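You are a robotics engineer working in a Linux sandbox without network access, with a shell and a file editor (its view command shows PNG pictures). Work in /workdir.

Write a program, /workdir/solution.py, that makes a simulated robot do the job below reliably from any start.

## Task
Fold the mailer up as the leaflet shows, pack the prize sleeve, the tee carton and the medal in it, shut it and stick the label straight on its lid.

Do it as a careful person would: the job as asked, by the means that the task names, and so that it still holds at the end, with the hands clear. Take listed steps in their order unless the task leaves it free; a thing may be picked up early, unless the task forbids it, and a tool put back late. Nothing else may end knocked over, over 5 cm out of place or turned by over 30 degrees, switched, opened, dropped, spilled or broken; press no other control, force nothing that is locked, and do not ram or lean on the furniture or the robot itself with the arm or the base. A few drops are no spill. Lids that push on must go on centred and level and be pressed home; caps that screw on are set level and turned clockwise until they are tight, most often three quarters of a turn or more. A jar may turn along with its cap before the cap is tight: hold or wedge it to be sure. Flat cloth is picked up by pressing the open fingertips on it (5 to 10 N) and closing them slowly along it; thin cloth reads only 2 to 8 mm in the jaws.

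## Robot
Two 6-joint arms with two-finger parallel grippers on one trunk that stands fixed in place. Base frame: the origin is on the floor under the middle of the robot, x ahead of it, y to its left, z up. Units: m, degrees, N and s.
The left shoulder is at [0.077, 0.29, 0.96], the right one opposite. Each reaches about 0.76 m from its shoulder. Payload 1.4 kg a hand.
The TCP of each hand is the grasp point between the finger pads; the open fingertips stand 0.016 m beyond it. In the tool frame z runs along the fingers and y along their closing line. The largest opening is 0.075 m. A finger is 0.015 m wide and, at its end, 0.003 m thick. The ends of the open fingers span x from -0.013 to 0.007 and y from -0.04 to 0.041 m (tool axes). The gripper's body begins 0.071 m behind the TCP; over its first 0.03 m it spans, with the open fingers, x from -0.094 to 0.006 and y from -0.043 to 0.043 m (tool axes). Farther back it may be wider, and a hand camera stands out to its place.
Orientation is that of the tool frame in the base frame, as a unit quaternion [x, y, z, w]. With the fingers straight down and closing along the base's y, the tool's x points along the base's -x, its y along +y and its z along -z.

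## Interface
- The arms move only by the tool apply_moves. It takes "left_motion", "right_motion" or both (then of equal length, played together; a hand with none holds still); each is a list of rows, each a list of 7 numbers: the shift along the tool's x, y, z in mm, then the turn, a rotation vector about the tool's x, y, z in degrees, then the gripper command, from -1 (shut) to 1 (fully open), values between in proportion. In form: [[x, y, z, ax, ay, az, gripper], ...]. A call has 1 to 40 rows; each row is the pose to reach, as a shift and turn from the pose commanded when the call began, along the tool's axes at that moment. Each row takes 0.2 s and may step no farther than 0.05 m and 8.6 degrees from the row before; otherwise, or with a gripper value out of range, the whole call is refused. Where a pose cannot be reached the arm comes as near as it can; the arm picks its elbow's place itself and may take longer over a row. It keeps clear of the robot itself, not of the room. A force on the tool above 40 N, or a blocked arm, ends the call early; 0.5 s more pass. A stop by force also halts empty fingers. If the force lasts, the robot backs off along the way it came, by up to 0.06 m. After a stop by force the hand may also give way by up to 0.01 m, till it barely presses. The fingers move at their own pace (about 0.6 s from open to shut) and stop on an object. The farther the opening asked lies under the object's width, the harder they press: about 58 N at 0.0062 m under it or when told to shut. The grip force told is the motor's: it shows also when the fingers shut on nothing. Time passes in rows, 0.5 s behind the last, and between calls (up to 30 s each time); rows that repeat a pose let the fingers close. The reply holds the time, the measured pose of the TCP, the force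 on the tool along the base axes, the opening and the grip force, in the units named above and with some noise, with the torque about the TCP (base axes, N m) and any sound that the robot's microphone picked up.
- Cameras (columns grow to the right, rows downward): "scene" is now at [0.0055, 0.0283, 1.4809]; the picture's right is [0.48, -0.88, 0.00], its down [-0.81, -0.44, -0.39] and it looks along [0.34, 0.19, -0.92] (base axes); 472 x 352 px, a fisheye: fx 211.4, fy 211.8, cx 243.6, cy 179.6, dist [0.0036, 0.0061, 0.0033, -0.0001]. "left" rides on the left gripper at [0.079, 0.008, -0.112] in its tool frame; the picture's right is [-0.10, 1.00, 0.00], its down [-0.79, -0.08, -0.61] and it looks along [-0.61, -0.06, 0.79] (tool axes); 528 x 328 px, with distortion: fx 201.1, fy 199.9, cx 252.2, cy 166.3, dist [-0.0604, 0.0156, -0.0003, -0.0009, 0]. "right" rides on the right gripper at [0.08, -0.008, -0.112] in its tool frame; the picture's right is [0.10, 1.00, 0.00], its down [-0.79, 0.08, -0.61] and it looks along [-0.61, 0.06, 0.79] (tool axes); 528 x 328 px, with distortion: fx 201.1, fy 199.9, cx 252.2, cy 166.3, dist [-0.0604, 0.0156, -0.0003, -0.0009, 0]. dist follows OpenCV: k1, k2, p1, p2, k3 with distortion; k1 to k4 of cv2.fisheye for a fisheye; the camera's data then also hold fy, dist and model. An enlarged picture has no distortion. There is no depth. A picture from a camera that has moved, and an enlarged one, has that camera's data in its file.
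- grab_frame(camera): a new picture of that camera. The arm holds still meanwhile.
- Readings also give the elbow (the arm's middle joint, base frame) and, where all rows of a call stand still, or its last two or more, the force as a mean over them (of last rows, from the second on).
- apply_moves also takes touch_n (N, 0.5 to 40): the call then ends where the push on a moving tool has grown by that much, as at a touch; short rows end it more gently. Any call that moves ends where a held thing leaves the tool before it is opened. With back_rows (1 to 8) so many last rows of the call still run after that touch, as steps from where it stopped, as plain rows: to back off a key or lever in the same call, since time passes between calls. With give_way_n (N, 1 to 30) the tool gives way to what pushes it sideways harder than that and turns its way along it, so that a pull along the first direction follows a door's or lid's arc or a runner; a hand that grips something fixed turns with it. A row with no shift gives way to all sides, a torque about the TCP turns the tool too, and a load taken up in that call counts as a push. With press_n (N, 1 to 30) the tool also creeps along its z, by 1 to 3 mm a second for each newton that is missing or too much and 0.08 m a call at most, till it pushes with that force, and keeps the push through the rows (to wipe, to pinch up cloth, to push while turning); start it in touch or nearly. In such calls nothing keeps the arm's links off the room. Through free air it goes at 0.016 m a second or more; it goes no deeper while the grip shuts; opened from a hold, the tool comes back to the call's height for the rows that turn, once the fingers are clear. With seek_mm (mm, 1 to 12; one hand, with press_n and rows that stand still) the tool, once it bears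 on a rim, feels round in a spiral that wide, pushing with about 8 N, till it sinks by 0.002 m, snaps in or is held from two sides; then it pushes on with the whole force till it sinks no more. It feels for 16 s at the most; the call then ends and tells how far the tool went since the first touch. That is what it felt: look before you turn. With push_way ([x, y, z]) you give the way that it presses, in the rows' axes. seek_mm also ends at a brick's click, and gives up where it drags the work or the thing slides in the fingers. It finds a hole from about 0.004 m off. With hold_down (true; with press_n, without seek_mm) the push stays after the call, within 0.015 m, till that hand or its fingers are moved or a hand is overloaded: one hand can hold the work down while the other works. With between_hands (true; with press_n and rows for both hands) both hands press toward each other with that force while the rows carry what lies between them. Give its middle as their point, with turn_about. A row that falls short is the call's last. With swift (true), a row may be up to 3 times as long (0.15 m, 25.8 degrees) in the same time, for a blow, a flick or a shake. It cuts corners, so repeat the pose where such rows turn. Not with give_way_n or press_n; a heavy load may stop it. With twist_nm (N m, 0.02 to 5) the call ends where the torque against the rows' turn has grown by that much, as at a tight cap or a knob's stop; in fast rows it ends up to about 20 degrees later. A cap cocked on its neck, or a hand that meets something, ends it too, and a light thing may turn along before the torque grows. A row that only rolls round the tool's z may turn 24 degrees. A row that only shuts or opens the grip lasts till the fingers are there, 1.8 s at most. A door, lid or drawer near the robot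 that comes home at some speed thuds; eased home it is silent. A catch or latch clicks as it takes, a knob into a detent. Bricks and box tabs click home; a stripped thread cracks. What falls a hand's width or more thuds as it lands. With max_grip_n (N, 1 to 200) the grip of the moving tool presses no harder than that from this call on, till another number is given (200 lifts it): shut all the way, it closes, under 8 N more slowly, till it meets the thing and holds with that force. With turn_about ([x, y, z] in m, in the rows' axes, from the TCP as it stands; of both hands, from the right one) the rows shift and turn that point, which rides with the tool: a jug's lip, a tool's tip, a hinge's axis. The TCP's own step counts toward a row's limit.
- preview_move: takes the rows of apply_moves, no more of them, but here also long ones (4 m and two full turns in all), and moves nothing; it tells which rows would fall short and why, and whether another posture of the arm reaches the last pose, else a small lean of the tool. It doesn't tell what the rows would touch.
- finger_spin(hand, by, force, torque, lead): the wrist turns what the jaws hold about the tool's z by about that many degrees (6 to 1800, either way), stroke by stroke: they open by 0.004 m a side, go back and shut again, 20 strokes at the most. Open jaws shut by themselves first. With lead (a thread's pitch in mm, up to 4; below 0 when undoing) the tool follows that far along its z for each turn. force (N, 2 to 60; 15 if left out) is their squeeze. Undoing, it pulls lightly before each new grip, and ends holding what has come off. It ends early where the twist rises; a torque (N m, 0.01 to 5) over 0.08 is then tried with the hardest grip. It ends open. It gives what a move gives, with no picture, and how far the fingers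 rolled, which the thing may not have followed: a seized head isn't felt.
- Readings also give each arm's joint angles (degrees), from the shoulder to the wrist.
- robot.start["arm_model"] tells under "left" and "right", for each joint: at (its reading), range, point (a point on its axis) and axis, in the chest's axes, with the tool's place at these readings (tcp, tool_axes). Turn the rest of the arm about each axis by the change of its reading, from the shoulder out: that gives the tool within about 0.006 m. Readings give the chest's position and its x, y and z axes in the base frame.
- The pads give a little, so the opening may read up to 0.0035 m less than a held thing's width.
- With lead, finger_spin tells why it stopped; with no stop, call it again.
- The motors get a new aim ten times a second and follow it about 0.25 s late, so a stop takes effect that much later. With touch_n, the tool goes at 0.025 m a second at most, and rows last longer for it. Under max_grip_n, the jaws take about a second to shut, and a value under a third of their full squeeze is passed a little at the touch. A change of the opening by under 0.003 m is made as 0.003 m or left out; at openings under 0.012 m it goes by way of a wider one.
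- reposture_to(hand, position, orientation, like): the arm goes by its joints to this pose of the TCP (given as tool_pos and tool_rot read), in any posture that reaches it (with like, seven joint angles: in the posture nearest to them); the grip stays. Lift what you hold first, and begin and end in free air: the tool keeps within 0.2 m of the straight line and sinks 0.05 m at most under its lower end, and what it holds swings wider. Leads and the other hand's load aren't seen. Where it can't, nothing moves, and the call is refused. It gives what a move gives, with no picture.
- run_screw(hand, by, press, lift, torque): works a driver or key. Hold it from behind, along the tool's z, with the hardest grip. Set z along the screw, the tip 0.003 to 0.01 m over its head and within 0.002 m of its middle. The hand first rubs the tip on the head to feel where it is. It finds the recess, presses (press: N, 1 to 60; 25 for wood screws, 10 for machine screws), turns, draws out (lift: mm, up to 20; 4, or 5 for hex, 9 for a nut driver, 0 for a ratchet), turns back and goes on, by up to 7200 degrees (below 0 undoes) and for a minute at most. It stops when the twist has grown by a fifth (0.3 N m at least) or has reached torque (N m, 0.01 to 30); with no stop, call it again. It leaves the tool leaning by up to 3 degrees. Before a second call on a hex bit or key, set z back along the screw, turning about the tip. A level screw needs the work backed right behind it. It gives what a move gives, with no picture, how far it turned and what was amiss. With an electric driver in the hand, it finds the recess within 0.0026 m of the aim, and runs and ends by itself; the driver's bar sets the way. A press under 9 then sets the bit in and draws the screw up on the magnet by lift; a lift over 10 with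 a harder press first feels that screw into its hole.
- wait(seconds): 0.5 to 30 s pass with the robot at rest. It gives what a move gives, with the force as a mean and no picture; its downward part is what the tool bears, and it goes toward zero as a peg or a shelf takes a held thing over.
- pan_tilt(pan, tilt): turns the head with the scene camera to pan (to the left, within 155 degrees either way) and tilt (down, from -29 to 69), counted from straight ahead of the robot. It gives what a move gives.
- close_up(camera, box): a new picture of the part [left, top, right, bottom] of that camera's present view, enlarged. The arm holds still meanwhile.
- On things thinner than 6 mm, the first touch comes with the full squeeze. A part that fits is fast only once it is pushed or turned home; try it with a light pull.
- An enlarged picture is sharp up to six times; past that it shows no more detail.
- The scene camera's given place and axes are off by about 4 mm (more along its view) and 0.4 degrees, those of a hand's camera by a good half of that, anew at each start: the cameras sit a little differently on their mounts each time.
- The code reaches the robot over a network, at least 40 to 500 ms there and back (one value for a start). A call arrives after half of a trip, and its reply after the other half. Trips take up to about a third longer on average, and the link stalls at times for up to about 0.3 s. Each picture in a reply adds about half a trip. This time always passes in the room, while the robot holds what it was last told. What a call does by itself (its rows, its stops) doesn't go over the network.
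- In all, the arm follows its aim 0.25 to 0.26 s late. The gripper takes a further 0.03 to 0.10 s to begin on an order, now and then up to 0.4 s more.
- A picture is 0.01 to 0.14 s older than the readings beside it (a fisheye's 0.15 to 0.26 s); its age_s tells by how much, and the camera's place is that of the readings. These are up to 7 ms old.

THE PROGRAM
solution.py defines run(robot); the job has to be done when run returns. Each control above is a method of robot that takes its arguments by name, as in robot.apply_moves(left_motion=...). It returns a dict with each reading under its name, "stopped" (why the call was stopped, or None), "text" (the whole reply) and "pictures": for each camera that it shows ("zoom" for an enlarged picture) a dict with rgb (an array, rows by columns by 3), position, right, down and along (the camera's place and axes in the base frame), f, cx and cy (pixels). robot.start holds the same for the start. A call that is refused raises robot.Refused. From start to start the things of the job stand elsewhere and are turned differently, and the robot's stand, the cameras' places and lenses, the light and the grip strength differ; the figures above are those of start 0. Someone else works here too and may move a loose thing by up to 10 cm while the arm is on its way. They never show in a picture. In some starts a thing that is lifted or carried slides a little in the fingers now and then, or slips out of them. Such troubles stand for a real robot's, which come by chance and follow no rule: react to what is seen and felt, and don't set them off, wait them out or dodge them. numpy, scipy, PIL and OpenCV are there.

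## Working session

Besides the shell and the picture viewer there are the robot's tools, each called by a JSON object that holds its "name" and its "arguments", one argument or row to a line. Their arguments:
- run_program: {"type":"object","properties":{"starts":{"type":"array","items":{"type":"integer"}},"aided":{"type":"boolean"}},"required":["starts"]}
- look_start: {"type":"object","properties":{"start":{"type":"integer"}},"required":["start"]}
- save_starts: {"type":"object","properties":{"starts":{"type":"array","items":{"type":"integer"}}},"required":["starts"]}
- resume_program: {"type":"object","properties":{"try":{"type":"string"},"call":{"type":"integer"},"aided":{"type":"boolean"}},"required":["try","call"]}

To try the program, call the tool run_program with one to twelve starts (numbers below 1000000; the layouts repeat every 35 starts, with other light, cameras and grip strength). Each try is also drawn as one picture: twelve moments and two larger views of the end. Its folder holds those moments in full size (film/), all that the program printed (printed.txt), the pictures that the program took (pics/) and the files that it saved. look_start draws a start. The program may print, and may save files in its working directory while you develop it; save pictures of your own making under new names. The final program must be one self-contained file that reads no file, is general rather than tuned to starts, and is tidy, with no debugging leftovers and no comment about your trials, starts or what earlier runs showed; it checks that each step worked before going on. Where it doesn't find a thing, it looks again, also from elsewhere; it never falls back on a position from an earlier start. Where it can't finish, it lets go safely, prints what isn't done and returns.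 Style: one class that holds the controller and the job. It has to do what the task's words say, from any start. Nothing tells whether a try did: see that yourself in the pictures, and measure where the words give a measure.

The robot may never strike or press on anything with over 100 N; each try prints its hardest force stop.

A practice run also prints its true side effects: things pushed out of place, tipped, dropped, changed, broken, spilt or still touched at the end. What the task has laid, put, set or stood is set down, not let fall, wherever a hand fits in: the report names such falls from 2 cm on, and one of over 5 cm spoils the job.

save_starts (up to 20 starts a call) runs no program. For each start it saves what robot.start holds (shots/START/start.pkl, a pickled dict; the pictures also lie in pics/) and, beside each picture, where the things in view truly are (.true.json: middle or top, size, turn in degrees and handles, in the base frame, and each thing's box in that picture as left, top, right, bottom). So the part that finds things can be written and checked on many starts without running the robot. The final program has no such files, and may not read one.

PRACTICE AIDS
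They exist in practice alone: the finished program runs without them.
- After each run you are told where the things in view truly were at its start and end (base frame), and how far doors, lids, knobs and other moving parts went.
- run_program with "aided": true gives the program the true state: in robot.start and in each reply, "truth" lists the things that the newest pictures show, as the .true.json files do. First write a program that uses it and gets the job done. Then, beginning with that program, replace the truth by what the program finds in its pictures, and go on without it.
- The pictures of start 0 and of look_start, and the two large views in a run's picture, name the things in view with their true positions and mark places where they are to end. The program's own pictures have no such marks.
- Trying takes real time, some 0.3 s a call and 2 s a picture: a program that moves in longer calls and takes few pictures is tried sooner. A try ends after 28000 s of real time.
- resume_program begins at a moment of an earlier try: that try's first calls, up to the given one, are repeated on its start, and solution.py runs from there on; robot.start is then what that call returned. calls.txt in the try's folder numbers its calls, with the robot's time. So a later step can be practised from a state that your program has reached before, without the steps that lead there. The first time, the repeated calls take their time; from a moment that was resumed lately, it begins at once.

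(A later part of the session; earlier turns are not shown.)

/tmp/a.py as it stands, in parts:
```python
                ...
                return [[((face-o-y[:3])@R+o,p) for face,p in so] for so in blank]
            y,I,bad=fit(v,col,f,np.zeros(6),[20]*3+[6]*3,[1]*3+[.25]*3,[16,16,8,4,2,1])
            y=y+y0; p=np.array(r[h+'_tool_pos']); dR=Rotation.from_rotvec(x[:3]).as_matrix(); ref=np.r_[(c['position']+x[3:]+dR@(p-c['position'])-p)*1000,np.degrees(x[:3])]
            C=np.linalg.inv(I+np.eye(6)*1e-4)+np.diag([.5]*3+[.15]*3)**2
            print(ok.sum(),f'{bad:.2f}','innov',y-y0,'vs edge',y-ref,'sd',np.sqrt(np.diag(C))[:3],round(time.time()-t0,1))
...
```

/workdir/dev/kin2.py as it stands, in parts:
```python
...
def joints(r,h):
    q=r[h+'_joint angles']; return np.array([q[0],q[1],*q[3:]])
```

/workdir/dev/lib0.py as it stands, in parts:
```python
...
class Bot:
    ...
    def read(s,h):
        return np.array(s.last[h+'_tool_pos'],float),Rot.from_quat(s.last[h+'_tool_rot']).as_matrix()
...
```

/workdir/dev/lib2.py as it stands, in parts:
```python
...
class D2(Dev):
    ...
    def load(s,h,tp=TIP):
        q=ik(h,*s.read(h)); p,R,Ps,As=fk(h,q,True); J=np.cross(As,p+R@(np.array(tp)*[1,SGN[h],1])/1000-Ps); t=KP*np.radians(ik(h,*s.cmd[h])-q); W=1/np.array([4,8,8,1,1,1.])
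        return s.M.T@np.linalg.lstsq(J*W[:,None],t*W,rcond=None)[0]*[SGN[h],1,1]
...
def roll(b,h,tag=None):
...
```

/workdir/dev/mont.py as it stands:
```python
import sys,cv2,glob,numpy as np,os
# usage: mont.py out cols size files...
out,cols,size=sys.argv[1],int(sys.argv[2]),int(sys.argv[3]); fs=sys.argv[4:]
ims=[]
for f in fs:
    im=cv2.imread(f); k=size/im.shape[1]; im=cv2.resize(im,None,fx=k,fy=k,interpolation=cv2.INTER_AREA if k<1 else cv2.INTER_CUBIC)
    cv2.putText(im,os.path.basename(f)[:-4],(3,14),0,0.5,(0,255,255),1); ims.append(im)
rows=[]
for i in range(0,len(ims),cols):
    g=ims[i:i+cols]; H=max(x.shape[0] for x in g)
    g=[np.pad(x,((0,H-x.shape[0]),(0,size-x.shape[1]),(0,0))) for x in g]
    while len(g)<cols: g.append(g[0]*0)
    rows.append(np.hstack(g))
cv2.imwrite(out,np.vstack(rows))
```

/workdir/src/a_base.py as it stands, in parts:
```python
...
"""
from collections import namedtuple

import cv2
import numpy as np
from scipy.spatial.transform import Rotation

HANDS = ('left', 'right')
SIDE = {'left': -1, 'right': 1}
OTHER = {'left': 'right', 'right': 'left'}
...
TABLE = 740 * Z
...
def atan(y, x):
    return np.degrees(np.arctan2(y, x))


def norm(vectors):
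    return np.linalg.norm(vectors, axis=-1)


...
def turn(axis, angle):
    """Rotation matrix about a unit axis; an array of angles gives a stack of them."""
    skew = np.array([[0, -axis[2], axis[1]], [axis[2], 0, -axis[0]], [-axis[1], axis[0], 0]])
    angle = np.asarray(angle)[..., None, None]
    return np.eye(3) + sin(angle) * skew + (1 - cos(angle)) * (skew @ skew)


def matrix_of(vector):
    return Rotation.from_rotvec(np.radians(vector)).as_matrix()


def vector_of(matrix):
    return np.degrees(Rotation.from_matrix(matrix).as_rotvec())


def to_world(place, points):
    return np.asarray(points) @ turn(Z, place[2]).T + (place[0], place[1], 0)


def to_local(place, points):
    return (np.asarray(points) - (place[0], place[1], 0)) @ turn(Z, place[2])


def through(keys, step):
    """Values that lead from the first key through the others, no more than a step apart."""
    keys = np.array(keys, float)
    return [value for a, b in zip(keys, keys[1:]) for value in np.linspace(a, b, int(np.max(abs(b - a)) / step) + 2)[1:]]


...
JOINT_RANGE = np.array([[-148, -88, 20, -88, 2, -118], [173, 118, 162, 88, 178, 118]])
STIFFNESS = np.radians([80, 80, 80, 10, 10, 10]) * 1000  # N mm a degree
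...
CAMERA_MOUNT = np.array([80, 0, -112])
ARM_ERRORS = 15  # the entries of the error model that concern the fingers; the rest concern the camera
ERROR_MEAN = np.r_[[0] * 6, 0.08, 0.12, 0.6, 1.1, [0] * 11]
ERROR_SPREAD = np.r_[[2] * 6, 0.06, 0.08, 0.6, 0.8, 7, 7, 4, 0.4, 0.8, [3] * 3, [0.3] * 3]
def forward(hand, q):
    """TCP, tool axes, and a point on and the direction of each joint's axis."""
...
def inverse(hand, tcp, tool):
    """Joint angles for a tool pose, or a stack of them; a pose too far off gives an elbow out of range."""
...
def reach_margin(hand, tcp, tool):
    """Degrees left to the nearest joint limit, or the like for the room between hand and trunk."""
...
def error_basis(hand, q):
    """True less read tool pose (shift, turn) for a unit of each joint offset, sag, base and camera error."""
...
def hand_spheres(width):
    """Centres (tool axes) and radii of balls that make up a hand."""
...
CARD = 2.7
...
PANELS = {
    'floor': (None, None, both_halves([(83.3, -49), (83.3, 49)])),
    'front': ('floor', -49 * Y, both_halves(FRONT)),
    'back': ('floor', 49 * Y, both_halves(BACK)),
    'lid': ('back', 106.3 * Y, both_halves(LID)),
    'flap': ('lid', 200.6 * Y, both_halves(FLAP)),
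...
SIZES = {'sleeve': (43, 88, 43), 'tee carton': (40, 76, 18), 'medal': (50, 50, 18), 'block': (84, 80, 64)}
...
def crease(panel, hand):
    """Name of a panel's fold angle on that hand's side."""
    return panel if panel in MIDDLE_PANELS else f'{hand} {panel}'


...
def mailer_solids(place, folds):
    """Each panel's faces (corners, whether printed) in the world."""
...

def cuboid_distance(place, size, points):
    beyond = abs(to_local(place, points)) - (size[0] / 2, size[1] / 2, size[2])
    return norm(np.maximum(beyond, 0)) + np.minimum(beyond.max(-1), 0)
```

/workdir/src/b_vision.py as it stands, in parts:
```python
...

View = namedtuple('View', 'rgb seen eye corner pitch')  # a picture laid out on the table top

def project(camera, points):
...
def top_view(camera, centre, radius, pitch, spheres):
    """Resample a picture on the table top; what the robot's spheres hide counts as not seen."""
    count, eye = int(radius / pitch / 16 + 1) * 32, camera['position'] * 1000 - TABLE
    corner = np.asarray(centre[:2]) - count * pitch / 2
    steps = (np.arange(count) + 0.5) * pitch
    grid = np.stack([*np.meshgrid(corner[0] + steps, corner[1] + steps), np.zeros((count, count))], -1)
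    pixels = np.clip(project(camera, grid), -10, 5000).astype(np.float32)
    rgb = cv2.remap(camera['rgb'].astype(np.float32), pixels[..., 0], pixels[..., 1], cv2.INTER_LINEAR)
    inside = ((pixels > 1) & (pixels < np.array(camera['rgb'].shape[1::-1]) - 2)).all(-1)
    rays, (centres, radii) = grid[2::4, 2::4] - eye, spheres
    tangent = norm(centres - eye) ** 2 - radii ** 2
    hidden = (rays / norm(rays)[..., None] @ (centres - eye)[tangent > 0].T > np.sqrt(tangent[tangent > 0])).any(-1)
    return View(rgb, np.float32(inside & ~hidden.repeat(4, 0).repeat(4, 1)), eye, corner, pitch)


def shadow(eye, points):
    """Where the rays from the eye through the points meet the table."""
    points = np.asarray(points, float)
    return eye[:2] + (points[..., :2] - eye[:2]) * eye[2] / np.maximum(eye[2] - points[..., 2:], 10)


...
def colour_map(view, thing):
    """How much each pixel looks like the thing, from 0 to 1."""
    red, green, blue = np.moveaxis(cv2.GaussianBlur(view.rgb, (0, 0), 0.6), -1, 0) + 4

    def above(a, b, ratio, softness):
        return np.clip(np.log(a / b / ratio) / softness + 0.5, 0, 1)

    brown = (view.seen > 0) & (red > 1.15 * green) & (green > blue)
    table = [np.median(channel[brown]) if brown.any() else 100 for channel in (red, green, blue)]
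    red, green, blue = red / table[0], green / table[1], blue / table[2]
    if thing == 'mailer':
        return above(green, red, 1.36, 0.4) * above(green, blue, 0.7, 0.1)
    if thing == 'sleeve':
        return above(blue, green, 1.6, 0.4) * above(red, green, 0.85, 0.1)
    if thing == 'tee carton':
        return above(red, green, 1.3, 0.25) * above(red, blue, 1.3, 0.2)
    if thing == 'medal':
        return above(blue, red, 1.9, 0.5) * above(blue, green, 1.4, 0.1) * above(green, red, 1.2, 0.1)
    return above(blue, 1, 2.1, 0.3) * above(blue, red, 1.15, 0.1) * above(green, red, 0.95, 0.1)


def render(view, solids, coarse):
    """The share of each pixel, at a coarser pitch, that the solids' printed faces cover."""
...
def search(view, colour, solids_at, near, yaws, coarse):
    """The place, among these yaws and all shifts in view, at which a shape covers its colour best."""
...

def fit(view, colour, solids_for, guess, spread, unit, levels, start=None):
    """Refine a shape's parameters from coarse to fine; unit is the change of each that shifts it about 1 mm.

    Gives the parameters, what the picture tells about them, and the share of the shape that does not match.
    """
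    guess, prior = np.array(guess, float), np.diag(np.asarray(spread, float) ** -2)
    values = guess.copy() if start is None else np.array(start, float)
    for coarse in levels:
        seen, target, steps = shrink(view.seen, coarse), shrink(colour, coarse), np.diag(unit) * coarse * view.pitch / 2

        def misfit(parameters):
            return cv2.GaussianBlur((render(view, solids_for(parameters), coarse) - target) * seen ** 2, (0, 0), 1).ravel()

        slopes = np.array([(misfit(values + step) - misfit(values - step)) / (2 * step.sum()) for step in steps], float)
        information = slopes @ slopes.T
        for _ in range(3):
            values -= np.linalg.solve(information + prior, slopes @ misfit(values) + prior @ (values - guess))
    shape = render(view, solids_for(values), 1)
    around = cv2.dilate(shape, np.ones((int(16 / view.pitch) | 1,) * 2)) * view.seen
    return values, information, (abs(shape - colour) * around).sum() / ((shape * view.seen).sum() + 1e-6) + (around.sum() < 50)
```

```bash
cd /workdir; python3 - <<'E'
s=open('src/b_vision.py').read()
i=s.index('def fit(')
s=s[:i]+'''def sample(view, image, points):
    pixels = np.float32((points - view.corner) / view.pitch - 0.5)
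    return map_coordinates(image, [pixels[..., 1], pixels[..., 0]], order=1)


def fit(view, colour, solids_for, guess, spread, reaches=(12, 7, 4, 2.5), start=None):
    """Refine a shape's parameters by the colour's edges, looked for ever nearer to the shape's own.

    Gives the parameters, their covariance, and the share of the shape's edges in view that were found.
    """
    def corners(parameters):
        return shadow(view.eye, np.vstack([face for solid in solids_for(parameters) for face, printed in solid if printed]))

    guess, prior = np.array(guess, float), np.diag(np.asarray(spread, float) ** -2)
    values = guess.copy() if start is None else np.array(start, float)
    ends = np.cumsum([0] + [len(face) for solid in solids_for(values) for face, printed in solid if printed])
    following = np.concatenate([np.roll(np.arange(a, b), -1) for a, b in zip(ends, ends[1:])])
    for reach in reaches:
        now, shape = corners(values), render(view, solids_for(values), 1)
        sides = now[following] - now
        counts = np.minimum(norm(sides) // 4, 80).astype(int)
        edge = np.repeat(np.arange(len(now)), counts)
        along = np.concatenate([(np.arange(n) + 1) / (n + 1) for n in counts])[:, None]
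        points, normals = now[edge] + sides[edge] * along, sides[edge, ::-1] * (1, -1) / norm(sides[edge])[:, None]
        shown = (sample(view, shape, points - normals * view.pitch) - sample(view, shape, points + normals * view.pitch) > 0.7) \\
            & (sample(view, view.seen, points - 4 * normals) * sample(view, view.seen, points + 4 * normals) > 0.99)
        if shown.sum() < 12:
            return guess, np.linalg.inv(prior), 0.0
        edge, along, points, normals = edge[shown], along[shown], points[shown], normals[shown]
        blur = 0.4 + 0.4 * (norm(points - view.eye[:2]) ** 2 / view.eye[2] + view.eye[2]) / view.focal
        offsets = (reach + 3 * blur[:, None]) * np.linspace(-1, 1, 61)

        def profile(shift):
            return sample(view, colour * view.seen, points[:, None] + (offsets + shift)[..., None] * normals[:, None])

        inside = profile(-0.5 - blur[:, None])
        drop = inside - profile(0.5 + blur[:, None])
        strength = drop * (inside > 0.65) * (1 - 0.6 * np.linspace(-1, 1, 61) ** 2)
        best = np.arange(len(points)), strength.argmax(1)
        peak = np.maximum(drop - 0.6 * drop[best][:, None], 0) * (abs(offsets - offsets[best][:, None]) < 1 + 2 * blur[:, None])
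        found, measured = strength[best] > 0.25, (peak * offsets).sum(1) / (peak.sum(1) + 1e-9)
        moves = np.array([corners(values + step) - now for step in 0.01 * np.eye(len(values))]) * 100
        slopes = ((moves[:, edge] * (1 - along) + moves[:, following[edge]] * along) * normals).sum(-1)
        change = np.zeros(len(values))
        for _ in range(6):
            weights = found / (1 + ((measured - change @ slopes) / (blur + reach / 5)) ** 2) / (1.5 * blur) ** 2
            covariance = np.linalg.inv(slopes * weights @ slopes.T + prior)
            change = covariance @ (slopes * weights @ measured - prior @ (values - guess))
        values += change
    return values, covariance, np.mean(found & (abs(measured - change @ slopes) < 1 + blur))


'''
s=s.replace("'rgb seen eye corner pitch'","'rgb seen eye corner pitch focal'").replace("eye, corner, pitch)\n","eye, corner, pitch, camera['f'])\n")
s=s.replace("above(green, red, 1.36, 0.4)","above(green, red, 1.38, 0.45)")
open('src/b_vision.py','w').write(s)
s=open('src/a_base.py').read().replace("from scipy.spatial.tr","from scipy.ndimage import map_coordinates\nfrom scipy.spatial.tr")
open('src/a_base.py','w').write(s)
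s=open('/tmp/a.py').read()
s=s.replace("y,I,bad=fit(v,col,f,np.zeros(6),[20]*3+[6]*3,[1]*3+[.25]*3,[16,16,8,4,2,1])","y,C,good=fit(v,col,f,np.zeros(6),[20]*3+[6]*3,(30,20,12,7,4,2.5,1.5)); bad=1-good")
s=s.replace("C=np.linalg.inv(I+np.eye(6)*1e-4)+np.diag([.5]*3+[.15]*3)**2","C=C+np.diag([.4]*3+[.12]*3)**2").replace("bad<.12","bad<.4")
open('/tmp/a.py','w').write(s)
E
python3 /tmp/a.py | cut -c1-150 | head -54
```

```text
12 left
150 0.24 innov [ 2.6 -8.6  5.  -1.6 -1.9  0.8] vs edge [-0.5  0.3  1.7  0.1  0.1  0. ] sd [0.5 0.6 0.8] 0.2
128 0.12 innov [ 1.4  2.2  2.  -0.8 -0.6 -0.7] vs edge [ 0.2  1.1  0.9 -0.2  0.1 -0.1] sd [0.7 1.3 0.6] 0.2
123 0.26 innov [-0.8  1.1 -0.4  0.3  0.1  0.1] vs edge [-1.4 -0.9  0.8  0.3 -0.4  0.2] sd [0.7 0.8 0.6] 0.2
140 0.20 innov [ 2.1  2.2  0.2 -0.4  0.2  0.1] vs edge [-0.3  0.3  1.1 -0.1 -0.  -0.2] sd [0.7 0.9 0.5] 0.2
70 0.36 innov [ 0.   2.4  1.7  0.9 -0.2  0.3] vs edge [-2.3 -1.7  2.8  0.7 -0.6  0.2] sd [13.2 14.1  5.8] 0.2
145 0.19 innov [ 0.1 -0.5  0.8 -0.4 -0.  -0.4] vs edge [-1.4  0.1  0.8 -0.  -0.3 -0. ] sd [0.6 1.  0.6] 0.2
88 0.22 innov [-0.5 -0.2  0.4  0.4 -0.5  0.1] vs edge [-16.1  26.4 -19.9  -9.7  -5.8   0.4] sd [3.5 3.5 4.2] 0.2
107 0.29 innov [-0.8  1.8  1.  -0.5 -0.4 -0.1] vs edge [-3.1  1.7  1.9 -0.4 -0.5 -0.1] sd [2.3 3.1 1.7] 0.2
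54 0.16 innov [ 1.8  2.5  5.7 -0.4 -0.4  0.1] vs edge [ 1.6 -1.3  3.2  0.6  0.3  0.4] sd [12.  10.2  8.2] 0.2
135 0.13 innov [ 0.9  2.   1.  -0.3  0.2  0.3] vs edge [-0.5 -0.6  1.2  0.  -0.1  0.1] sd [1.  0.9 0.9] 0.2
98 0.09 innov [ 0.3 -0.4 -1.1 -0.3 -0.3 -0.3] vs edge [ 0.2 -1.5  0.7  0.5  0.1  0.3] sd [0.8 1.7 0.7] 0.2
108 0.07 innov [ 2.3  0.  -0.3 -0.  -0.1 -0. ] vs edge [ 0.7 -2.8 -0.8  0.6  0.   0.3] sd [1.2 1.8 1. ] 0.2
103 0.15 innov [-0.1  0.1 -0.1 -0.1  0.2 -0.2] vs edge [-1.   0.1  0.8 -0.  -0.3  0. ] sd [0.7 0.8 0.5] 0.2
118 0.12 innov [ 3.1 -0.1  0.2  0.3  0.5  0.3] vs edge [ 0.1 -0.7  0.7  0.2  0.   0.1] sd [0.6 0.7 0.5] 0.2
60 0.18 innov [-1.2  4.6 -5.  -1.3  0.1  0.3] vs edge [-1.1  3.  -5.6 -1.3  0.2  0.2] sd [5.9 6.8 4.6] 0.2
85 0.14 innov [-0.4  0.3  2.6  0.8 -0.   0.3] vs edge [-1.5 -0.7  1.9  0.5 -0.3  0.2] sd [2.  1.3 0.9] 0.2
[ 0.72 -0.36  0.15 -1.25  0.67  1.17  0.05  0.14  0.12  0.95 -0.73  3.27 -1.15 -0.32 -0.58 -3.6  -0.21  2.04  0.23 -0.28 -0.02]
12 right
73 0.22 innov [ 3.8 -0.4  6.3  2.2  0.3 -0.2] vs edge [ 1.1  0.1  0.7 -0.5  0.6 -0. ] sd [0.7 0.8 0.8] 0.2
156 0.17 innov [-0.8  2.4  1.8  0.7 -1.1 -0.1] vs edge [-0.3 -0.2  0.8 -0.1 -0.2  0.1] sd [0.6 0.5 0.7] 0.2
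133 0.18 innov [-1.1 -0.1 -1.7 -0.5 -0.3 -0.2] vs edge [-0.8  0.4  0.6 -0.2 -0.1 -0.1] sd [0.6 0.8 0.6] 0.2
142 0.12 innov [ 0.  -0.8  0.1  0.2  0.   0.1] vs edge [-0.  -0.4  0.9 -0.1  0.1  0.1] sd [0.5 0.6 0.5] 0.2
122 0.15 innov [ 0.4  0.2 -0.1  0.2 -0.1 -0. ] vs edge [-0.  -0.4  1.2 -0.2  0.1 -0.1] sd [0.5 0.6 0.5] 0.2
117 0.14 innov [ 0.2 -1.2 -0.8  0.  -0.1 -0.1] vs edge [-1.   0.2  0.6 -0.1 -0.2 -0. ] sd [0.5 0.6 0.5] 0.2
120 0.14 innov [-2.5 -2.7 -0.8  0.3 -0.9  0. ] vs edge [-1.8 -0.8  0.5  0.  -0.7 -0.1] sd [0.7 0.7 0.5] 0.2
148 0.15 innov [0.5 0.1 0.6 0.1 0.2 0.2] vs edge [ 0.5 -0.5  1.2 -0.1  0.2  0.1] sd [0.5 0.5 0.6] 0.2
175 0.12 innov [ 2.1 -0.7 -0.6  0.4 -0.1 -0.1] vs edge [ 1.4 -0.5  0.3  0.   0.4  0.1] sd [0.6 0.6 0.6] 0.2
157 0.08 innov [ 0.1 -2.1 -1.3  0.2 -0.1 -0.1] vs edge [-0.8 -0.5  0.   0.1 -0.1  0. ] sd [0.5 0.8 0.7] 0.2
170 0.13 innov [ 0.4  0.2 -0.1  0.3 -0.   0.1] vs edge [ 0.  -0.4  0.9 -0.1  0.1 -0. ] sd [0.5 0.5 0.6] 0.2
148 0.13 innov [-1.3 -0.2  0.3 -0.2 -0.1 -0.2] vs edge [-0.9 -0.1  1.3 -0.2 -0.2 -0. ] sd [0.6 0.5 0.7] 0.2
158 0.11 innov [-0.2 -3.   0.   0.4 -0.1 -0.2] vs edge [-0.5  0.5  0.3 -0.1 -0.1 -0.2] sd [0.6 1.  0.6] 0.2
73 0.15 innov [-2.9  1.3 -0.7  0.  -0.5  0.1] vs edge [-0.7  0.1  1.1 -0.3 -0.3  0.1] sd [0.6 0.6 0.6] 0.2
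75 0.16 innov [-0.3 -0.3 -0.4  0.1 -0.4 -0.2] vs edge [-0.8  1.1  1.1 -0.8 -0.3 -0.1] sd [0.8 1.  0.7] 0.2
148 0.10 innov [0.5 1.6 0.1 0.1 0.1 0.3] vs edge [ 0.4 -0.5  1.  -0.   0.2  0. ] sd [0.5 0.5 0.6] 0.2
[-1.25  0.34 -0.34 -0.1  -2.75 -1.13  0.06  0.13  0.63  1.06 -3.51  1.29 -1.23 -0.02 -1.51  0.46 -0.48  0.19 -0.09 -0.17 -0.02]
14 left
164 0.26 innov [ -5.6 -12.1   9.2  -5.1  -3.5   1.8] vs edge [-0.1  0.6  1.  -0.   0.  -0. ] sd [0.6 1.  0.9] 0.2
128 0.04 innov [-0.7  0.4  0.2 -0.1 -0.4 -0.6] vs edge [ 1.   1.2 -0.1 -0.4  0.1 -0.2] sd [0.6 0.7 0.7] 0.2
192 0.27 innov [-1.3  0.5 -1.2 -0.2 -0.5  0. ] vs edge [-0.4  0.6  0.6 -0.  -0.  -0. ] sd [0.5 0.7 0.7] 0.2
178 0.15 innov [-2.4  0.3  2.4  0.1 -0.5  0.1] vs edge [-0.5  0.8  2.   0.1 -0.2  0. ] sd [0.8 0.6 0.8] 0.2
144 0.21 innov [-1.3  0.4 -0.2  0.1 -0.2  0.2] vs edge [-0.6 -0.   1.6  0.2  0.1  0.2] sd [0.6 0.6 0.8] 0.2
172 0.32 innov [ 0.4  0.5  0.3 -0.2 -0.1  0.3] vs edge [-0.8  1.   0.4 -0.1 -0.2 -0. ] sd [0.7 0.6 1.1] 0.2
118 0.23 innov [ 5.1  4.4 -1.  -1.2 -0.3 -0.2] vs edge [ 0.2  0.8  0.8 -0.1  0.1 -0.1] sd [1.  1.7 0.6] 0.2
169 0.28 innov [ 1.2  0.5 -0.8 -0.2 -0.   0.2] vs edge [-0.5  0.2  0.4 -0.1 -0.1 -0. ] sd [0.8 0.9 0.6] 0.2
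156 0.18 innov [ 0.9  1.3 -1.4 -0.3 -0.1 -0. ] vs edge [-0.4  0.5  0.5 -0.1 -0.1 -0.1] sd [0.7 1.  0.5] 0.2
133 0.25 innov [ 0.6  0.4  1.2  0.1  0.4 -0. ] vs edge [-0.6  0.3  0.9  0.   0.   0. ] sd [0.7 0.7 0.9] 0.2
125 0.12 innov [0.6 0.5 1.  0.1 0.2 0.2] vs edge [-1.  -0.2  1.2  0.1 -0.   0.1] sd [0.6 0.8 0.7] 0.2
139 0.20 innov [-0.6  1.6 -0.4 -0.6 -0.4  0.1] vs edge [-2.1  0.6  0.6 -0.2 -0.6 -0. ] sd [1.  1.  0.6] 0.2
150 0.22 innov [-1.1 -0.1  0.2  0.   0.   0.1] vs edge [-0.6  0.4  0.6  0.  -0.2  0. ] sd [0.5 0.6 0.5] 0.2
136 0.04 innov [-1.3 -0.6  0.3  0.   0.2 -0.1] vs edge [ 0.  -0.8  1.4  0.3  0.1  0.1] sd [0.7 0.7 0.5] 0.2
151 0.15 innov [  1.9 -13.7  -5.8  -0.1   0.3  -2. ] vs edge [ 0.9  0.5 -0.2 -0.1  0.1 -0.1] sd [0.6 0.6 0.8] 0.2
150 0.16 innov [-0.4 -8.9 -3.9 -0.2  0.4 -1.6] vs edge [ 1.1  0.4 -0.2 -0.1  0.2 -0.1] sd [0.7 0.6 0.9] 0.2
[ 0.92 -3.21  3.48 -4.89  0.62  2.55  0.24 -0.    1.26  3.   -6.82  3.38  1.74 -1.37 -1.62 -1.83 -2.5   6.41  0.   -0.4  -0.  ]
```

```bash
cd /workdir; python3 dev/mont.py t.png 3 520 runs/068_start12/v_004_top.png runs/068_start12/v_007_pre.png runs/068_start12/v_015_peel2.png runs/068_start12/v_016_sc.png runs/068_start12/v_021_sc.png runs/068_start12/v_018_over.png
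```

```text
(no output)
```

View /workdir/t.png

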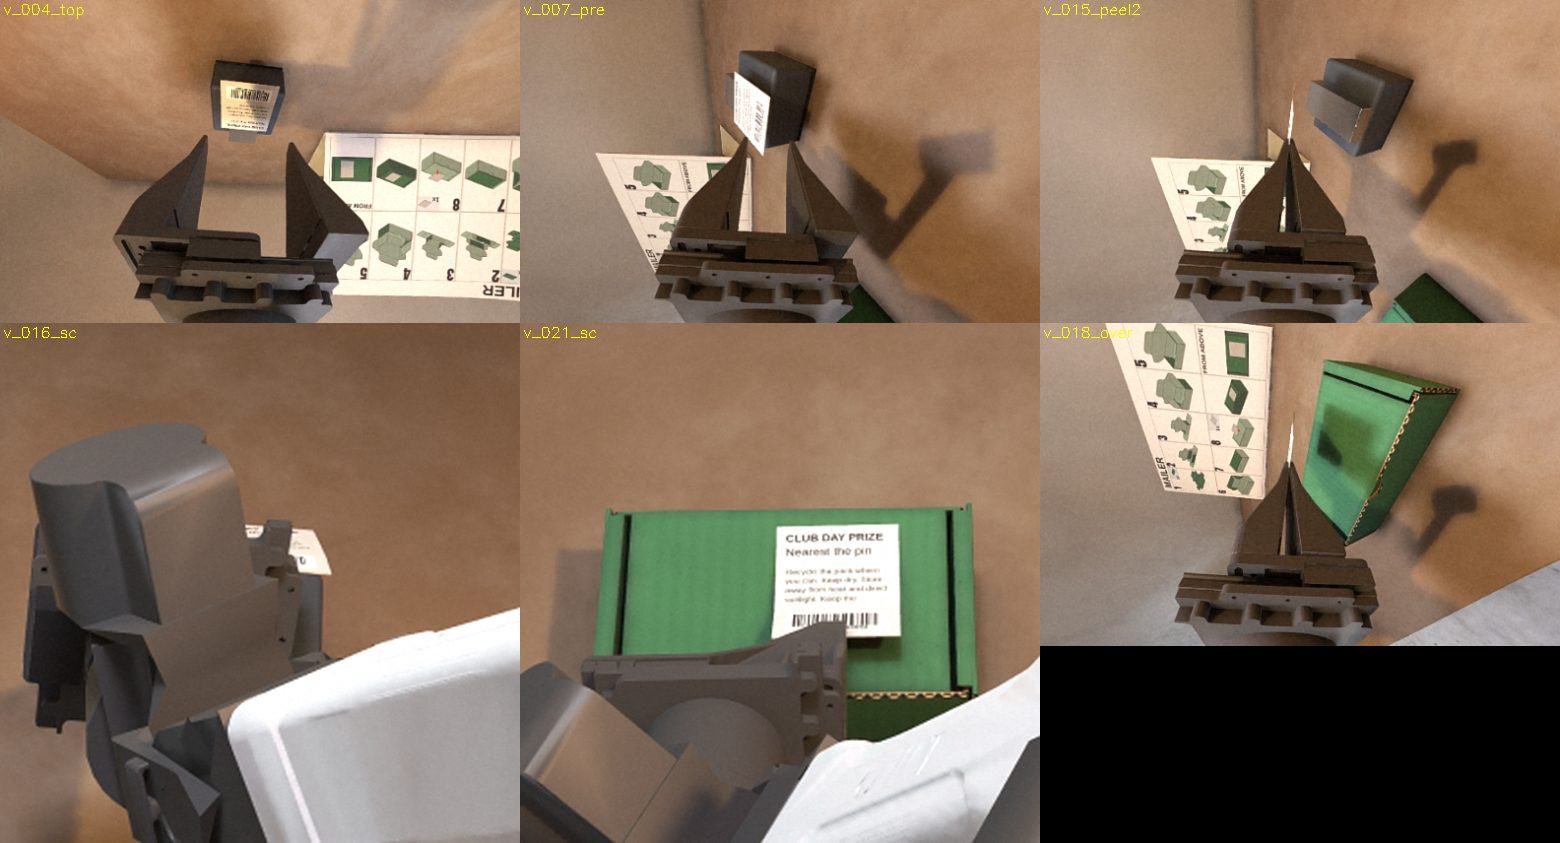

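```bash
cd /workdir/src; python3 - <<'E'
s=open('b_vision.py').read()
s=s.replace("""    guess, prior = np.array(guess, float), np.diag(np.asarray(spread, float) ** -2)
""","""    guess, prior = np.array(guess, float), np.diag(np.r_[spread, 0.7] ** -2)  # the last is the edges' common inset
""")
s=s.replace("return guess, np.linalg.inv(prior), 0.0","return guess, np.linalg.inv(prior)[:-1, :-1], 0.0")
s=s.replace("""        slopes = ((moves[:, edge] * (1 - along) + moves[:, following[edge]] * along) * normals).sum(-1)
        change = np.zeros(len(values))""","""        slopes = np.vstack([((moves[:, edge] * (1 - along) + moves[:, following[edge]] * along) * normals).sum(-1), blur])
        change = np.zeros(len(slopes))""")
s=s.replace("prior @ (values - guess))\n        values += change\n    return values, covariance,","prior @ np.r_[values - guess, 0])\n        values += change[:-1]\n    return values, covariance[:-1, :-1],")
open('b_vision.py','w').write(s)
E
cat > c_poses.py <<'E'
# ---------------------------------------------------------------- hand poses

TIP = (0, 0, 16)
# The tool's point `tip` lies `at` a spot and pushes there with `force`.
Pose = namedtuple('Pose', 'at rot width tip force', defaults=(TIP, (0, 0, 0)))


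def down(newtons):
    return -newtons * Z


def finger(side, width, x=0):
    """The end of one finger, in tool axes."""
    return x, side * width / 2, 16


def facing(camera, ahead=0, across=0):
    """Fingers down with the camera toward an azimuth, then their tips swung across the box and ahead."""
    return turn(X, ahead) @ turn(Y, across) @ turn(Z, camera) @ turn(X, 180)


def shifted(pose, by=(0, 0, 0), back=0, **changes):
    """The pose moved by an offset and drawn back along its fingers."""
    return pose._replace(at=np.add(pose.at, by) - back * pose.rot[:, 2], **changes)


def placed(hand, pose, place):
    """TCP, tool axes, opening, pushing point (tool axes) and force in the world; place may be a stack."""
    place, flip = np.asarray(place, float), np.array([1, SIDE[hand], 1])
    axes = turn(Z, place[..., 2]) * (SIDE[hand], 1, 1)
    tool, tip = axes @ pose.rot * flip, pose.tip * flip
    return place * (1, 1, 0) + axes @ pose.at - tool @ tip, tool, pose.width, tip, axes @ pose.force


ROBOT = (0, 0, -90)
PARKED = Pose((450, 225, 220), facing(-90), 75)


E
cat > d_control.py <<'E'
class MailerJob:
    """The arms' controller and the job. A step that goes wrong raises RuntimeError and is tried again."""

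    FRICTION = np.array([0.15, 0.25, 0.3, 0.22, 0.22, 0.2])  # degrees by which each joint trails its command

    def __init__(self, robot):
        self.robot, self.reply, self.clicks = robot, robot.start, 0
        self.errors = {hand: ERROR_MEAN.copy() for hand in HANDS}
        self.sent = {hand: self.read(hand) for hand in HANDS}
        self.joints = {hand: inverse(hand, *self.sent[hand]) for hand in HANDS}
        self.aim = {hand: (*self.actual(hand), self.width(hand), np.array(TIP), np.zeros(3)) for hand in HANDS}
        self.heading = {hand: np.zeros(6) for hand in HANDS}
        self.trim = {hand: np.zeros(6) for hand in HANDS}
        self.scene, self.scene_error = None, np.zeros(6)
        self.box, self.things, self.stations = None, {}, {}
        self.folds = {crease(panel, hand): 0.0 for panel in list(PANELS)[1:] for hand in HANDS}
        self.table, self.leaflet = None, None

    # ------------------------------------------------------------ readings

    def call(self, control, **arguments):
        reply = getattr(self.robot, control)(**arguments)
        self.clicks += 'click' in reply['text']
        if 'left_tool_pos' in reply:
            self.reply = reply
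        return reply

    def read(self, hand):
        tool = Rotation.from_quat(self.reply[f'{hand}_tool_rot']).as_matrix()
        return np.array(self.reply[f'{hand}_tool_pos']) * 1000 - TABLE, tool

    def width(self, hand):
        return self.reply[f'{hand}_width'] * 1000

    def error(self, hand, q, count=ARM_ERRORS):
        return error_basis(hand, q)[:, :count] @ self.errors[hand][:count]

    def actual(self, hand):
        tcp, tool = self.read(hand)
        error = self.error(hand, inverse(hand, tcp, tool))
        return tcp + error[:3], matrix_of(error[3:]) @ tool

    def where(self, hand, tip=TIP, place=None):
        """Where a point of the tool is, in the frame that the hand's poses are given in."""
        tcp, tool = self.actual(hand)
        point = tcp + tool @ np.multiply(tip, (1, SIDE[hand], 1))
        return to_local(self.box if place is None else place, point) * (SIDE[hand], 1, 1)

    def spheres(self, hand, q=None):
        """Balls that make up the hand and its arm."""
        tcp, tool, pivots, _ = forward(hand, inverse(hand, *self.actual(hand)) if q is None else q)
        centres, radii = hand_spheres(self.width(hand))
        arm = through(pivots[1:5], 50)
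        return np.vstack([centres @ tool.T + tcp, arm]), np.r_[radii, [50] * len(arm)]

    # ------------------------------------------------------------ motion

    def joints_for(self, hand, tcp, tool, tip, force):
        """Joint command that truly puts the tool at a pose and has its soft joints push with a force."""
        error = self.error(hand, inverse(hand, tcp, tool))
        error = self.error(hand, inverse(hand, tcp - error[:3], matrix_of(-error[3:]) @ tool))
        q = inverse(hand, tcp - error[:3], matrix_of(-error[3:]) @ tool)
        tcp, tool, pivots, axes = forward(hand, q)
        q += np.cross(axes, tcp + tool @ tip - pivots) @ force / STIFFNESS
        goal, low, high = forward(hand, q)[0], JOINT_RANGE[0] + 1, JOINT_RANGE[1] - 1
        for _ in range(3 * int(((q < low) | (q > high)).any())):  # at a joint's limit the tool leans, but keeps its place
            q = np.clip(q, low, high)
            tcp, _, pivots, axes = forward(hand, q)
            q[:3] += np.degrees(np.linalg.solve(np.cross(axes, tcp - pivots)[:3].T, goal - tcp))
        return np.clip(q, low, high)

    def rows_for(self, aims, step, swing):
        """Joint commands and openings that take each hand straight through its aims, all hands in step."""
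        rows = {hand: [] for hand in aims}
        for goals in zip(*aims.values()):
            legs = {hand: (self.aim[hand], goal) for hand, goal in zip(aims, goals)}
            count = max(max(norm(b[0] - a[0]) / step, norm(vector_of(a[1].T @ b[1])) / swing, norm(b[4] - a[4]) / 6)
                        for a, b in legs.values())
            for hand, (a, b) in legs.items():
                for share in np.linspace(0, 1, int(count) + 2)[1:]:
                    tcp, _, width, tip, force = (p + (q - p) * share for p, q in zip(a, b))
                    tool = a[1] @ matrix_of(vector_of(a[1].T @ b[1]) * share)
                    rows[hand].append((self.joints_for(hand, tcp, tool, tip, force), width))
                self.aim[hand] = b
        return rows

    def motion(self, hand, rows):
        """Tool poses to send for these rows, with a lead for the joints' friction."""
        poses = []
        for q, width in rows:
            self.heading[hand] = np.clip(self.heading[hand] + (q - self.joints[hand]) * 5, -1, 1)
            self.joints[hand] = q
            poses.append((*forward(hand, q + self.trim[hand] + self.FRICTION * self.heading[hand])[:2], width))
        return poses

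    def send(self, rows, hold=0, **options):
        """Play rows in as many calls as they need. A stop drops both hands' commands, so both are sent anew."""
        queue = {hand: self.motion(hand, part + part[-1:] * hold) for hand, part in rows.items()}
        while any(queue.values()):
            origin, motions, taken = dict(self.sent), {hand: [] for hand in queue}, []
            for index, poses in enumerate(zip(*queue.values())):
                legs = {hand: (*self.sent[hand], tcp - self.sent[hand][0], vector_of(self.sent[hand][1].T @ tool), width)
                        for hand, (tcp, tool, width) in zip(queue, poses)}
                count = 1 + int(max(max(norm(leg[2]) / 49, norm(leg[3]) / 8.5) for leg in legs.values()))
                if len(taken) + count > 40:
                    break
                taken += [index] * count
                for hand, (tcp, tool, shift, swing, width) in legs.items():
                    for share in np.linspace(0, 1, count + 1)[1:]:
                        self.sent[hand] = tcp + shift * share, tool @ matrix_of(swing * share)
                        motions[hand].append(np.r_[(self.sent[hand][0] - origin[hand][0]) @ origin[hand][1],
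                                                   vector_of(origin[hand][1].T @ self.sent[hand][1]),
                                                   np.clip(width / 37.5 - 1, -1, 1)].tolist())
            reply = self.call('apply_moves', **{f'{hand}_motion': motions[hand] for hand in queue}, **options)
            done = taken[-1] + 1
            if reply['stopped'] or 'out of reach' in reply['text']:
                self.sent.update({hand: self.read(hand) for hand in HANDS
                                  if reply['stopped'] or f'{hand} hand out of reach' in reply['text']})
            if reply['stopped']:
                if 'left the tool' not in reply['text']:
                    raise RuntimeError(f'a move was stopped ({reply["stopped"]})')
                row = re.search(r'stopped in row (\d+)', reply['text'])
                done = taken[min(int(row[1]), len(taken)) - 1 if row else -1]
                length = max(map(len, queue.values()))
                for hand in set(HANDS) - set(queue):
                    queue[hand] = self.motion(hand, [(self.joints[hand], self.aim[hand][2])]) * length
            queue = {hand: poses[done:] for hand, poses in queue.items()}

    def move(self, hand, *poses, place=None, step=30, swing=8, **options):
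        """Take a hand through poses in straight lines."""
        place = self.box if place is None else place
        self.send(self.rows_for({hand: [placed(hand, pose, place) for pose in poses]}, step, swing), **options)

    def settle(self, hand):
        """In free air: trim the command until the readings show the hand where it should be."""
        for _ in range(3):
            if norm(self.read(hand)[0] - forward(hand, self.joints[hand])[0]) < 1.5:
                return
            self.trim[hand] = np.clip(self.trim[hand] + 0.8 * (self.joints[hand] - inverse(hand, *self.read(hand))), -2, 2)
            self.send({hand: [(self.joints[hand], self.aim[hand][2])]}, hold=1)

    def route(self, hand, goal, load):
        """A way through joint space to the goal that keeps hand and load off everything on the table."""
        start, others = inverse(hand, *self.aim[hand][:2]), self.spheres(OTHER[hand])
        card = cKDTree(outline_points(mailer_solids(self.box, self.folds))) if self.box is not None else None
        things = {name: place for name, place in self.things.items() if name in SIZES}

        def cost(keys):
            path = through([start, *keys, goal], 5)
            balls, frames = [self.spheres(hand, q) for q in path], [forward(hand, q)[:2] for q in path]
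            tcp, tool = (np.array(part) for part in zip(*frames))
            centres = np.vstack([part[0] for part in balls] + [tcp + 20 * tool[..., 2]])
            radii = np.concatenate([part[1] for part in balls] + [[load] * len(path)])
            gaps = [centres[:, 2], (norm(centres[:, None] - others[0]) - others[1]).min(1)]
            gaps += [cuboid_distance(place, SIZES[name], centres) for name, place in things.items()]
            gaps += [card.query(centres)[0] - 4] if card else []
            gaps += [self.leaflet.query(centres[:, :2])[0]] if self.leaflet else []
            crowding = np.maximum(18 + radii - np.min(gaps, 0), 0) ** 2
            return len(path) + crowding.sum() / 10 + np.maximum(-reach_margin(hand, tcp, tool), 0).sum() * 10

        options = [[]]
        if cost([]) > np.max(abs(goal - start)) / 5 + 8:
            ends, random = [forward(hand, q)[:2] for q in (start, goal)], np.random.default_rng(0)
            for _ in range(50):
                detour = random.uniform((-90, -40, 0), (30, 160, 140)) * (1, -SIDE[hand], 1)
                options.append([inverse(hand, tcp + detour * random.uniform(0.2, 1, 3), tool) for tcp, tool in ends])
        return through([start, *min(options, key=cost), goal], 12)

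    def travel(self, hand, pose, place=None, load=0, exact=True):
        """Take a hand to a pose in free air; load is the radius of what it carries."""
        aim = placed(hand, pose, self.box if place is None else place)
        if norm(aim[0] - self.aim[hand][0]) + norm(vector_of(aim[1].T @ self.aim[hand][1])) + abs(aim[2] - self.aim[hand][2]) < 1:
            return
        path = self.route(hand, inverse(hand, *aim[:2]), load)
        self.send(self.rows_for({hand: [(*forward(hand, q)[:2], *aim[2:]) for q in path]}, 48, 8.3), hold=1)
        if norm(self.read(hand)[0] - self.sent[hand][0]) > 8:  # the robot's idea of the command has parted from ours
            self.sent[hand], self.trim[hand] = self.read(hand), np.zeros(6)
            self.move(hand, pose, place=place, hold=1)
        if exact:
            self.settle(hand)

    def park(self, *hands):
        for hand in hands:
            self.travel(hand, PARKED, ROBOT, exact=False)

    def wait(self, seconds):
        self.call('wait', seconds=seconds)

    # ------------------------------------------------------------ pictures

    def camera(self, source, picture):
        """A picture with its camera's place corrected, and the point that the correction turns about."""
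        if source == 'scene':
            pivot, error = picture['position'] * 1000 - TABLE, self.scene_error
        else:
            pivot, error = self.read(source)[0], self.error(source, inverse(source, *self.read(source)), None)
        rot = matrix_of(error[3:])
        position = pivot + error[:3] + rot @ (picture['position'] * 1000 - TABLE - pivot)
        axes = {axis: rot @ picture[axis] for axis in ('right', 'down', 'along')}
        return dict(picture, position=(position + TABLE) / 1000, **axes), pivot + error[:3]

    def view(self, source, points, margin, pitch=1.0):
        """A new top view around these points, from the scene camera (enlarged) or a hand's camera."""
        picture = self.scene if source == 'scene' else self.call('grab_frame', camera=source)['pictures'][source]
        camera = self.camera(source, picture)[0]
        flat = shadow(camera['position'] * 1000 - TABLE, points)
        flat = np.clip(flat, np.min(points, 0)[:2] - 150, np.max(points, 0)[:2] + 150)
        low, high = flat.min(0) - margin, flat.max(0) + margin
        if source == 'scene':
            pixels = project(camera, [(x, y, 0) for x in np.linspace(low[0], high[0], 3) for y in (low[1], high[1])])
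            box = np.clip([pixels.min(0), pixels.max(0) + 1], 0, picture['rgb'].shape[1::-1]).astype(int)
            camera = self.camera(source, self.call('close_up', camera=source, box=box.ravel().tolist())['pictures']['zoom'])[0]
        centres, radii = (np.concatenate(part) for part in zip(*map(self.spheres, HANDS)))
        return top_view(camera, (low + high) / 2, np.max(high - low) / 2, pitch, (centres, radii * 1.15 + 4))

E
cat > e_calib.py <<'E'
    # ------------------------------------------------------------ calibration

    def camera_error(self, view, pivot, spread):
        """Shift and turn of a camera that lay its view on the flat blank, their covariance, and how well they do."""
        blank = mailer_solids(self.box, {})

        def seen(error):
            rot = matrix_of(error[3:])
            return [[((face - pivot - error[:3]) @ rot + pivot, printed) for face, printed in solid] for solid in blank]

        return fit(view, colour_map(view, 'mailer'), seen, np.zeros(6), spread, (30, 20, 12, 7, 4, 2.5, 1.5))

    def calibration_poses(self, hand, count):
        """Poses well above the things from which the hand sees the blank and that tell most about the arm."""
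        random, (centres, radii) = np.random.default_rng(0), hand_spheres(75)
        blank = to_world(self.box, [(x * s, y, 0) for s in (-1, 1) for x, y in ((200, 0), (110, -95), (115, 160), (55, 245))])
        middle = to_local(ROBOT, blank.mean(0)) * (SIDE[hand], 1, 1)
        options = []
        for _ in range(2500):
            rot = facing(*random.uniform((-170, -35, -25), (20, 45, 45)))
            pose = Pose(middle + random.uniform((-80, -160, 90), (200, 60, 150)), rot, 75)
            tcp, tool = placed(hand, pose, ROBOT)[:2]
            balls = centres @ tool.T + tcp
            x, y, z = ((blank - tcp) @ tool - CAMERA_MOUNT).T
            ahead, upward = 0.79 * z - 0.61 * x, 0.79 * x + 0.61 * z
            in_view = (abs(y) < 1.25 * ahead) & (abs(upward) < 0.8 * ahead) & (upward + 0.8 * abs(y) > 0.15 * ahead)
            if in_view.sum() >= 5 and reach_margin(hand, tcp, tool) > 7 and (balls[:, 2] - radii).min() > 88 \
                    and (self.leaflet.query(balls[:, :2])[0] - radii).min() > 30:
                options.append((pose, error_basis(hand, inverse(hand, tcp, tool))))
        chosen, covariance, noise = [], np.diag(ERROR_SPREAD ** 2), np.diag([1, 1, 1, 0.06, 0.06, 0.06])
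        for _ in range(min(count, len(options))):
            pose, basis = options.pop(np.argmax([np.linalg.det(b @ covariance @ b.T + noise) for _, b in options]))
            covariance -= covariance @ basis.T @ np.linalg.solve(basis @ covariance @ basis.T + noise, basis @ covariance)
            chosen.append(pose)
        return sorted(chosen, key=lambda pose: atan(pose.rot[0, 0], -pose.rot[1, 0]))

    def calibrate(self, hand):
        """Learn the arm's errors from its camera's views of the flat blank."""
        information = np.diag(ERROR_SPREAD ** -2)
        evidence, used, before = information @ ERROR_MEAN, 0, self.box
        for pose in self.calibration_poses(hand, 9):
            self.travel(hand, pose, ROBOT, exact=False)
            view = self.view(hand, outline_points(mailer_solids(self.box, {})), 40)
            basis = error_basis(hand, inverse(hand, *self.read(hand)))
            expected = basis @ self.errors[hand]
            error, covariance, matched = self.camera_error(view, self.read(hand)[0] + expected[:3], [20] * 3 + [6] * 3)
            if matched > 0.6:
                weight = basis.T @ np.linalg.inv(covariance + np.diag([0.4] * 3 + [0.12] * 3) ** 2)
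                information, evidence = information + weight @ basis, evidence + weight @ (expected + error)
                self.errors[hand], used = np.linalg.solve(information, evidence), used + 1
        self.park(hand)
        self.watch()
        if used < 5 or norm((self.box - before) * (1, 1, 3)) > 3:
            raise RuntimeError('the blank was not seen well, or was moved meanwhile')

    def feel_table(self, hand):
        """Set the hand's height by pressing its fingertips lightly on the blank."""
        spot = to_local(ROBOT, to_world(self.box, 20 * Y)) * (SIDE[hand], 1, 1) + CARD * Z
        pose = Pose(spot, facing(-90, 20), 0, (7, 0, 16))
        self.travel(hand, shifted(pose, 25 * Z), ROBOT)
        heights = []
        for force in (5, 11, 5):
            self.move(hand, shifted(pose, force=down(force)), place=ROBOT, step=5, hold=2)
            heights.append(self.where(hand, pose.tip, ROBOT)[2] - CARD)
        self.heights = heights
        self.move(hand, pose, shifted(pose, 60 * Z), place=ROBOT)
        self.park(hand)

E
python3 - <<'E'
s=open('a_base.py').read()
s=s.replace("from collections import namedtuple\n","import re\nfrom collections import namedtuple\n").replace("from scipy.spatial.tr","from scipy.spatial import cKDTree\nfrom scipy.spatial.tr")
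s=s.replace('''def cuboid_distance(''','''def outline_points(solids, pitch=12):
    """Points along the rim of each solid's first face, and along a rim half that size."""
    rims = [np.array(through([*solid[0][0], solid[0][0][0]], pitch)) for solid in solids]
    return np.vstack(rims + [(rim[::2] + rim.mean(0)) / 2 for rim in rims])


def cuboid_distance(''')
open('a_base.py','w').write(s)
E
cd ..; cat > /tmp/b.py <<'E'
import pickle,json,time
for f in ('a_base','b_vision'): exec(open(f'/workdir/src/{f}.py').read())
np.set_printoptions(precision=2,suppress=True,linewidth=200)
def jq(r,h): return np.delete(r[h+'_joint angles'],2)
def spheres(r):
    C=[];Rr=[]
    for h in HANDS:
        tcp,tool,piv,_=forward(h,jq(r,h)); c,rad=hand_spheres(r[h+'_width']*1000); C+=[c@tool.T+tcp,np.array(through(piv[1:5],40))]; Rr+=[rad*1.15+4,np.full(len(C[-1]),62)]
    return np.vstack(C),np.concatenate(Rr)
ims=[]
for s in (1,9,10,22,26,0,5,7):
    r=pickle.load(open(f'/workdir/shots/{s}/start.pkl','rb')); c=r['pictures']['scene']
    v=top_view(c,(450,0),480,3,spheres(r)); o=np.zeros(v.rgb.shape)
    for n,col in (('mailer',(0,255,0)),('sleeve',(255,0,255)),('tee carton',(255,128,0)),('medal',(0,100,255)),('label',(255,255,255))): o+=colour_map(v,n)[...,None]*col
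    o+=(1-v.seen[...,None])*60
    ims.append(np.hstack([v.rgb,o])[::1].clip(0,255).astype(np.uint8)[:,:,::-1])
cv2.imwrite('t.png',np.vstack([np.hstack(ims[i:i+2]) for i in range(0,6,2)]))
E
python3 /tmp/b.py
```

```text
(no output)
```

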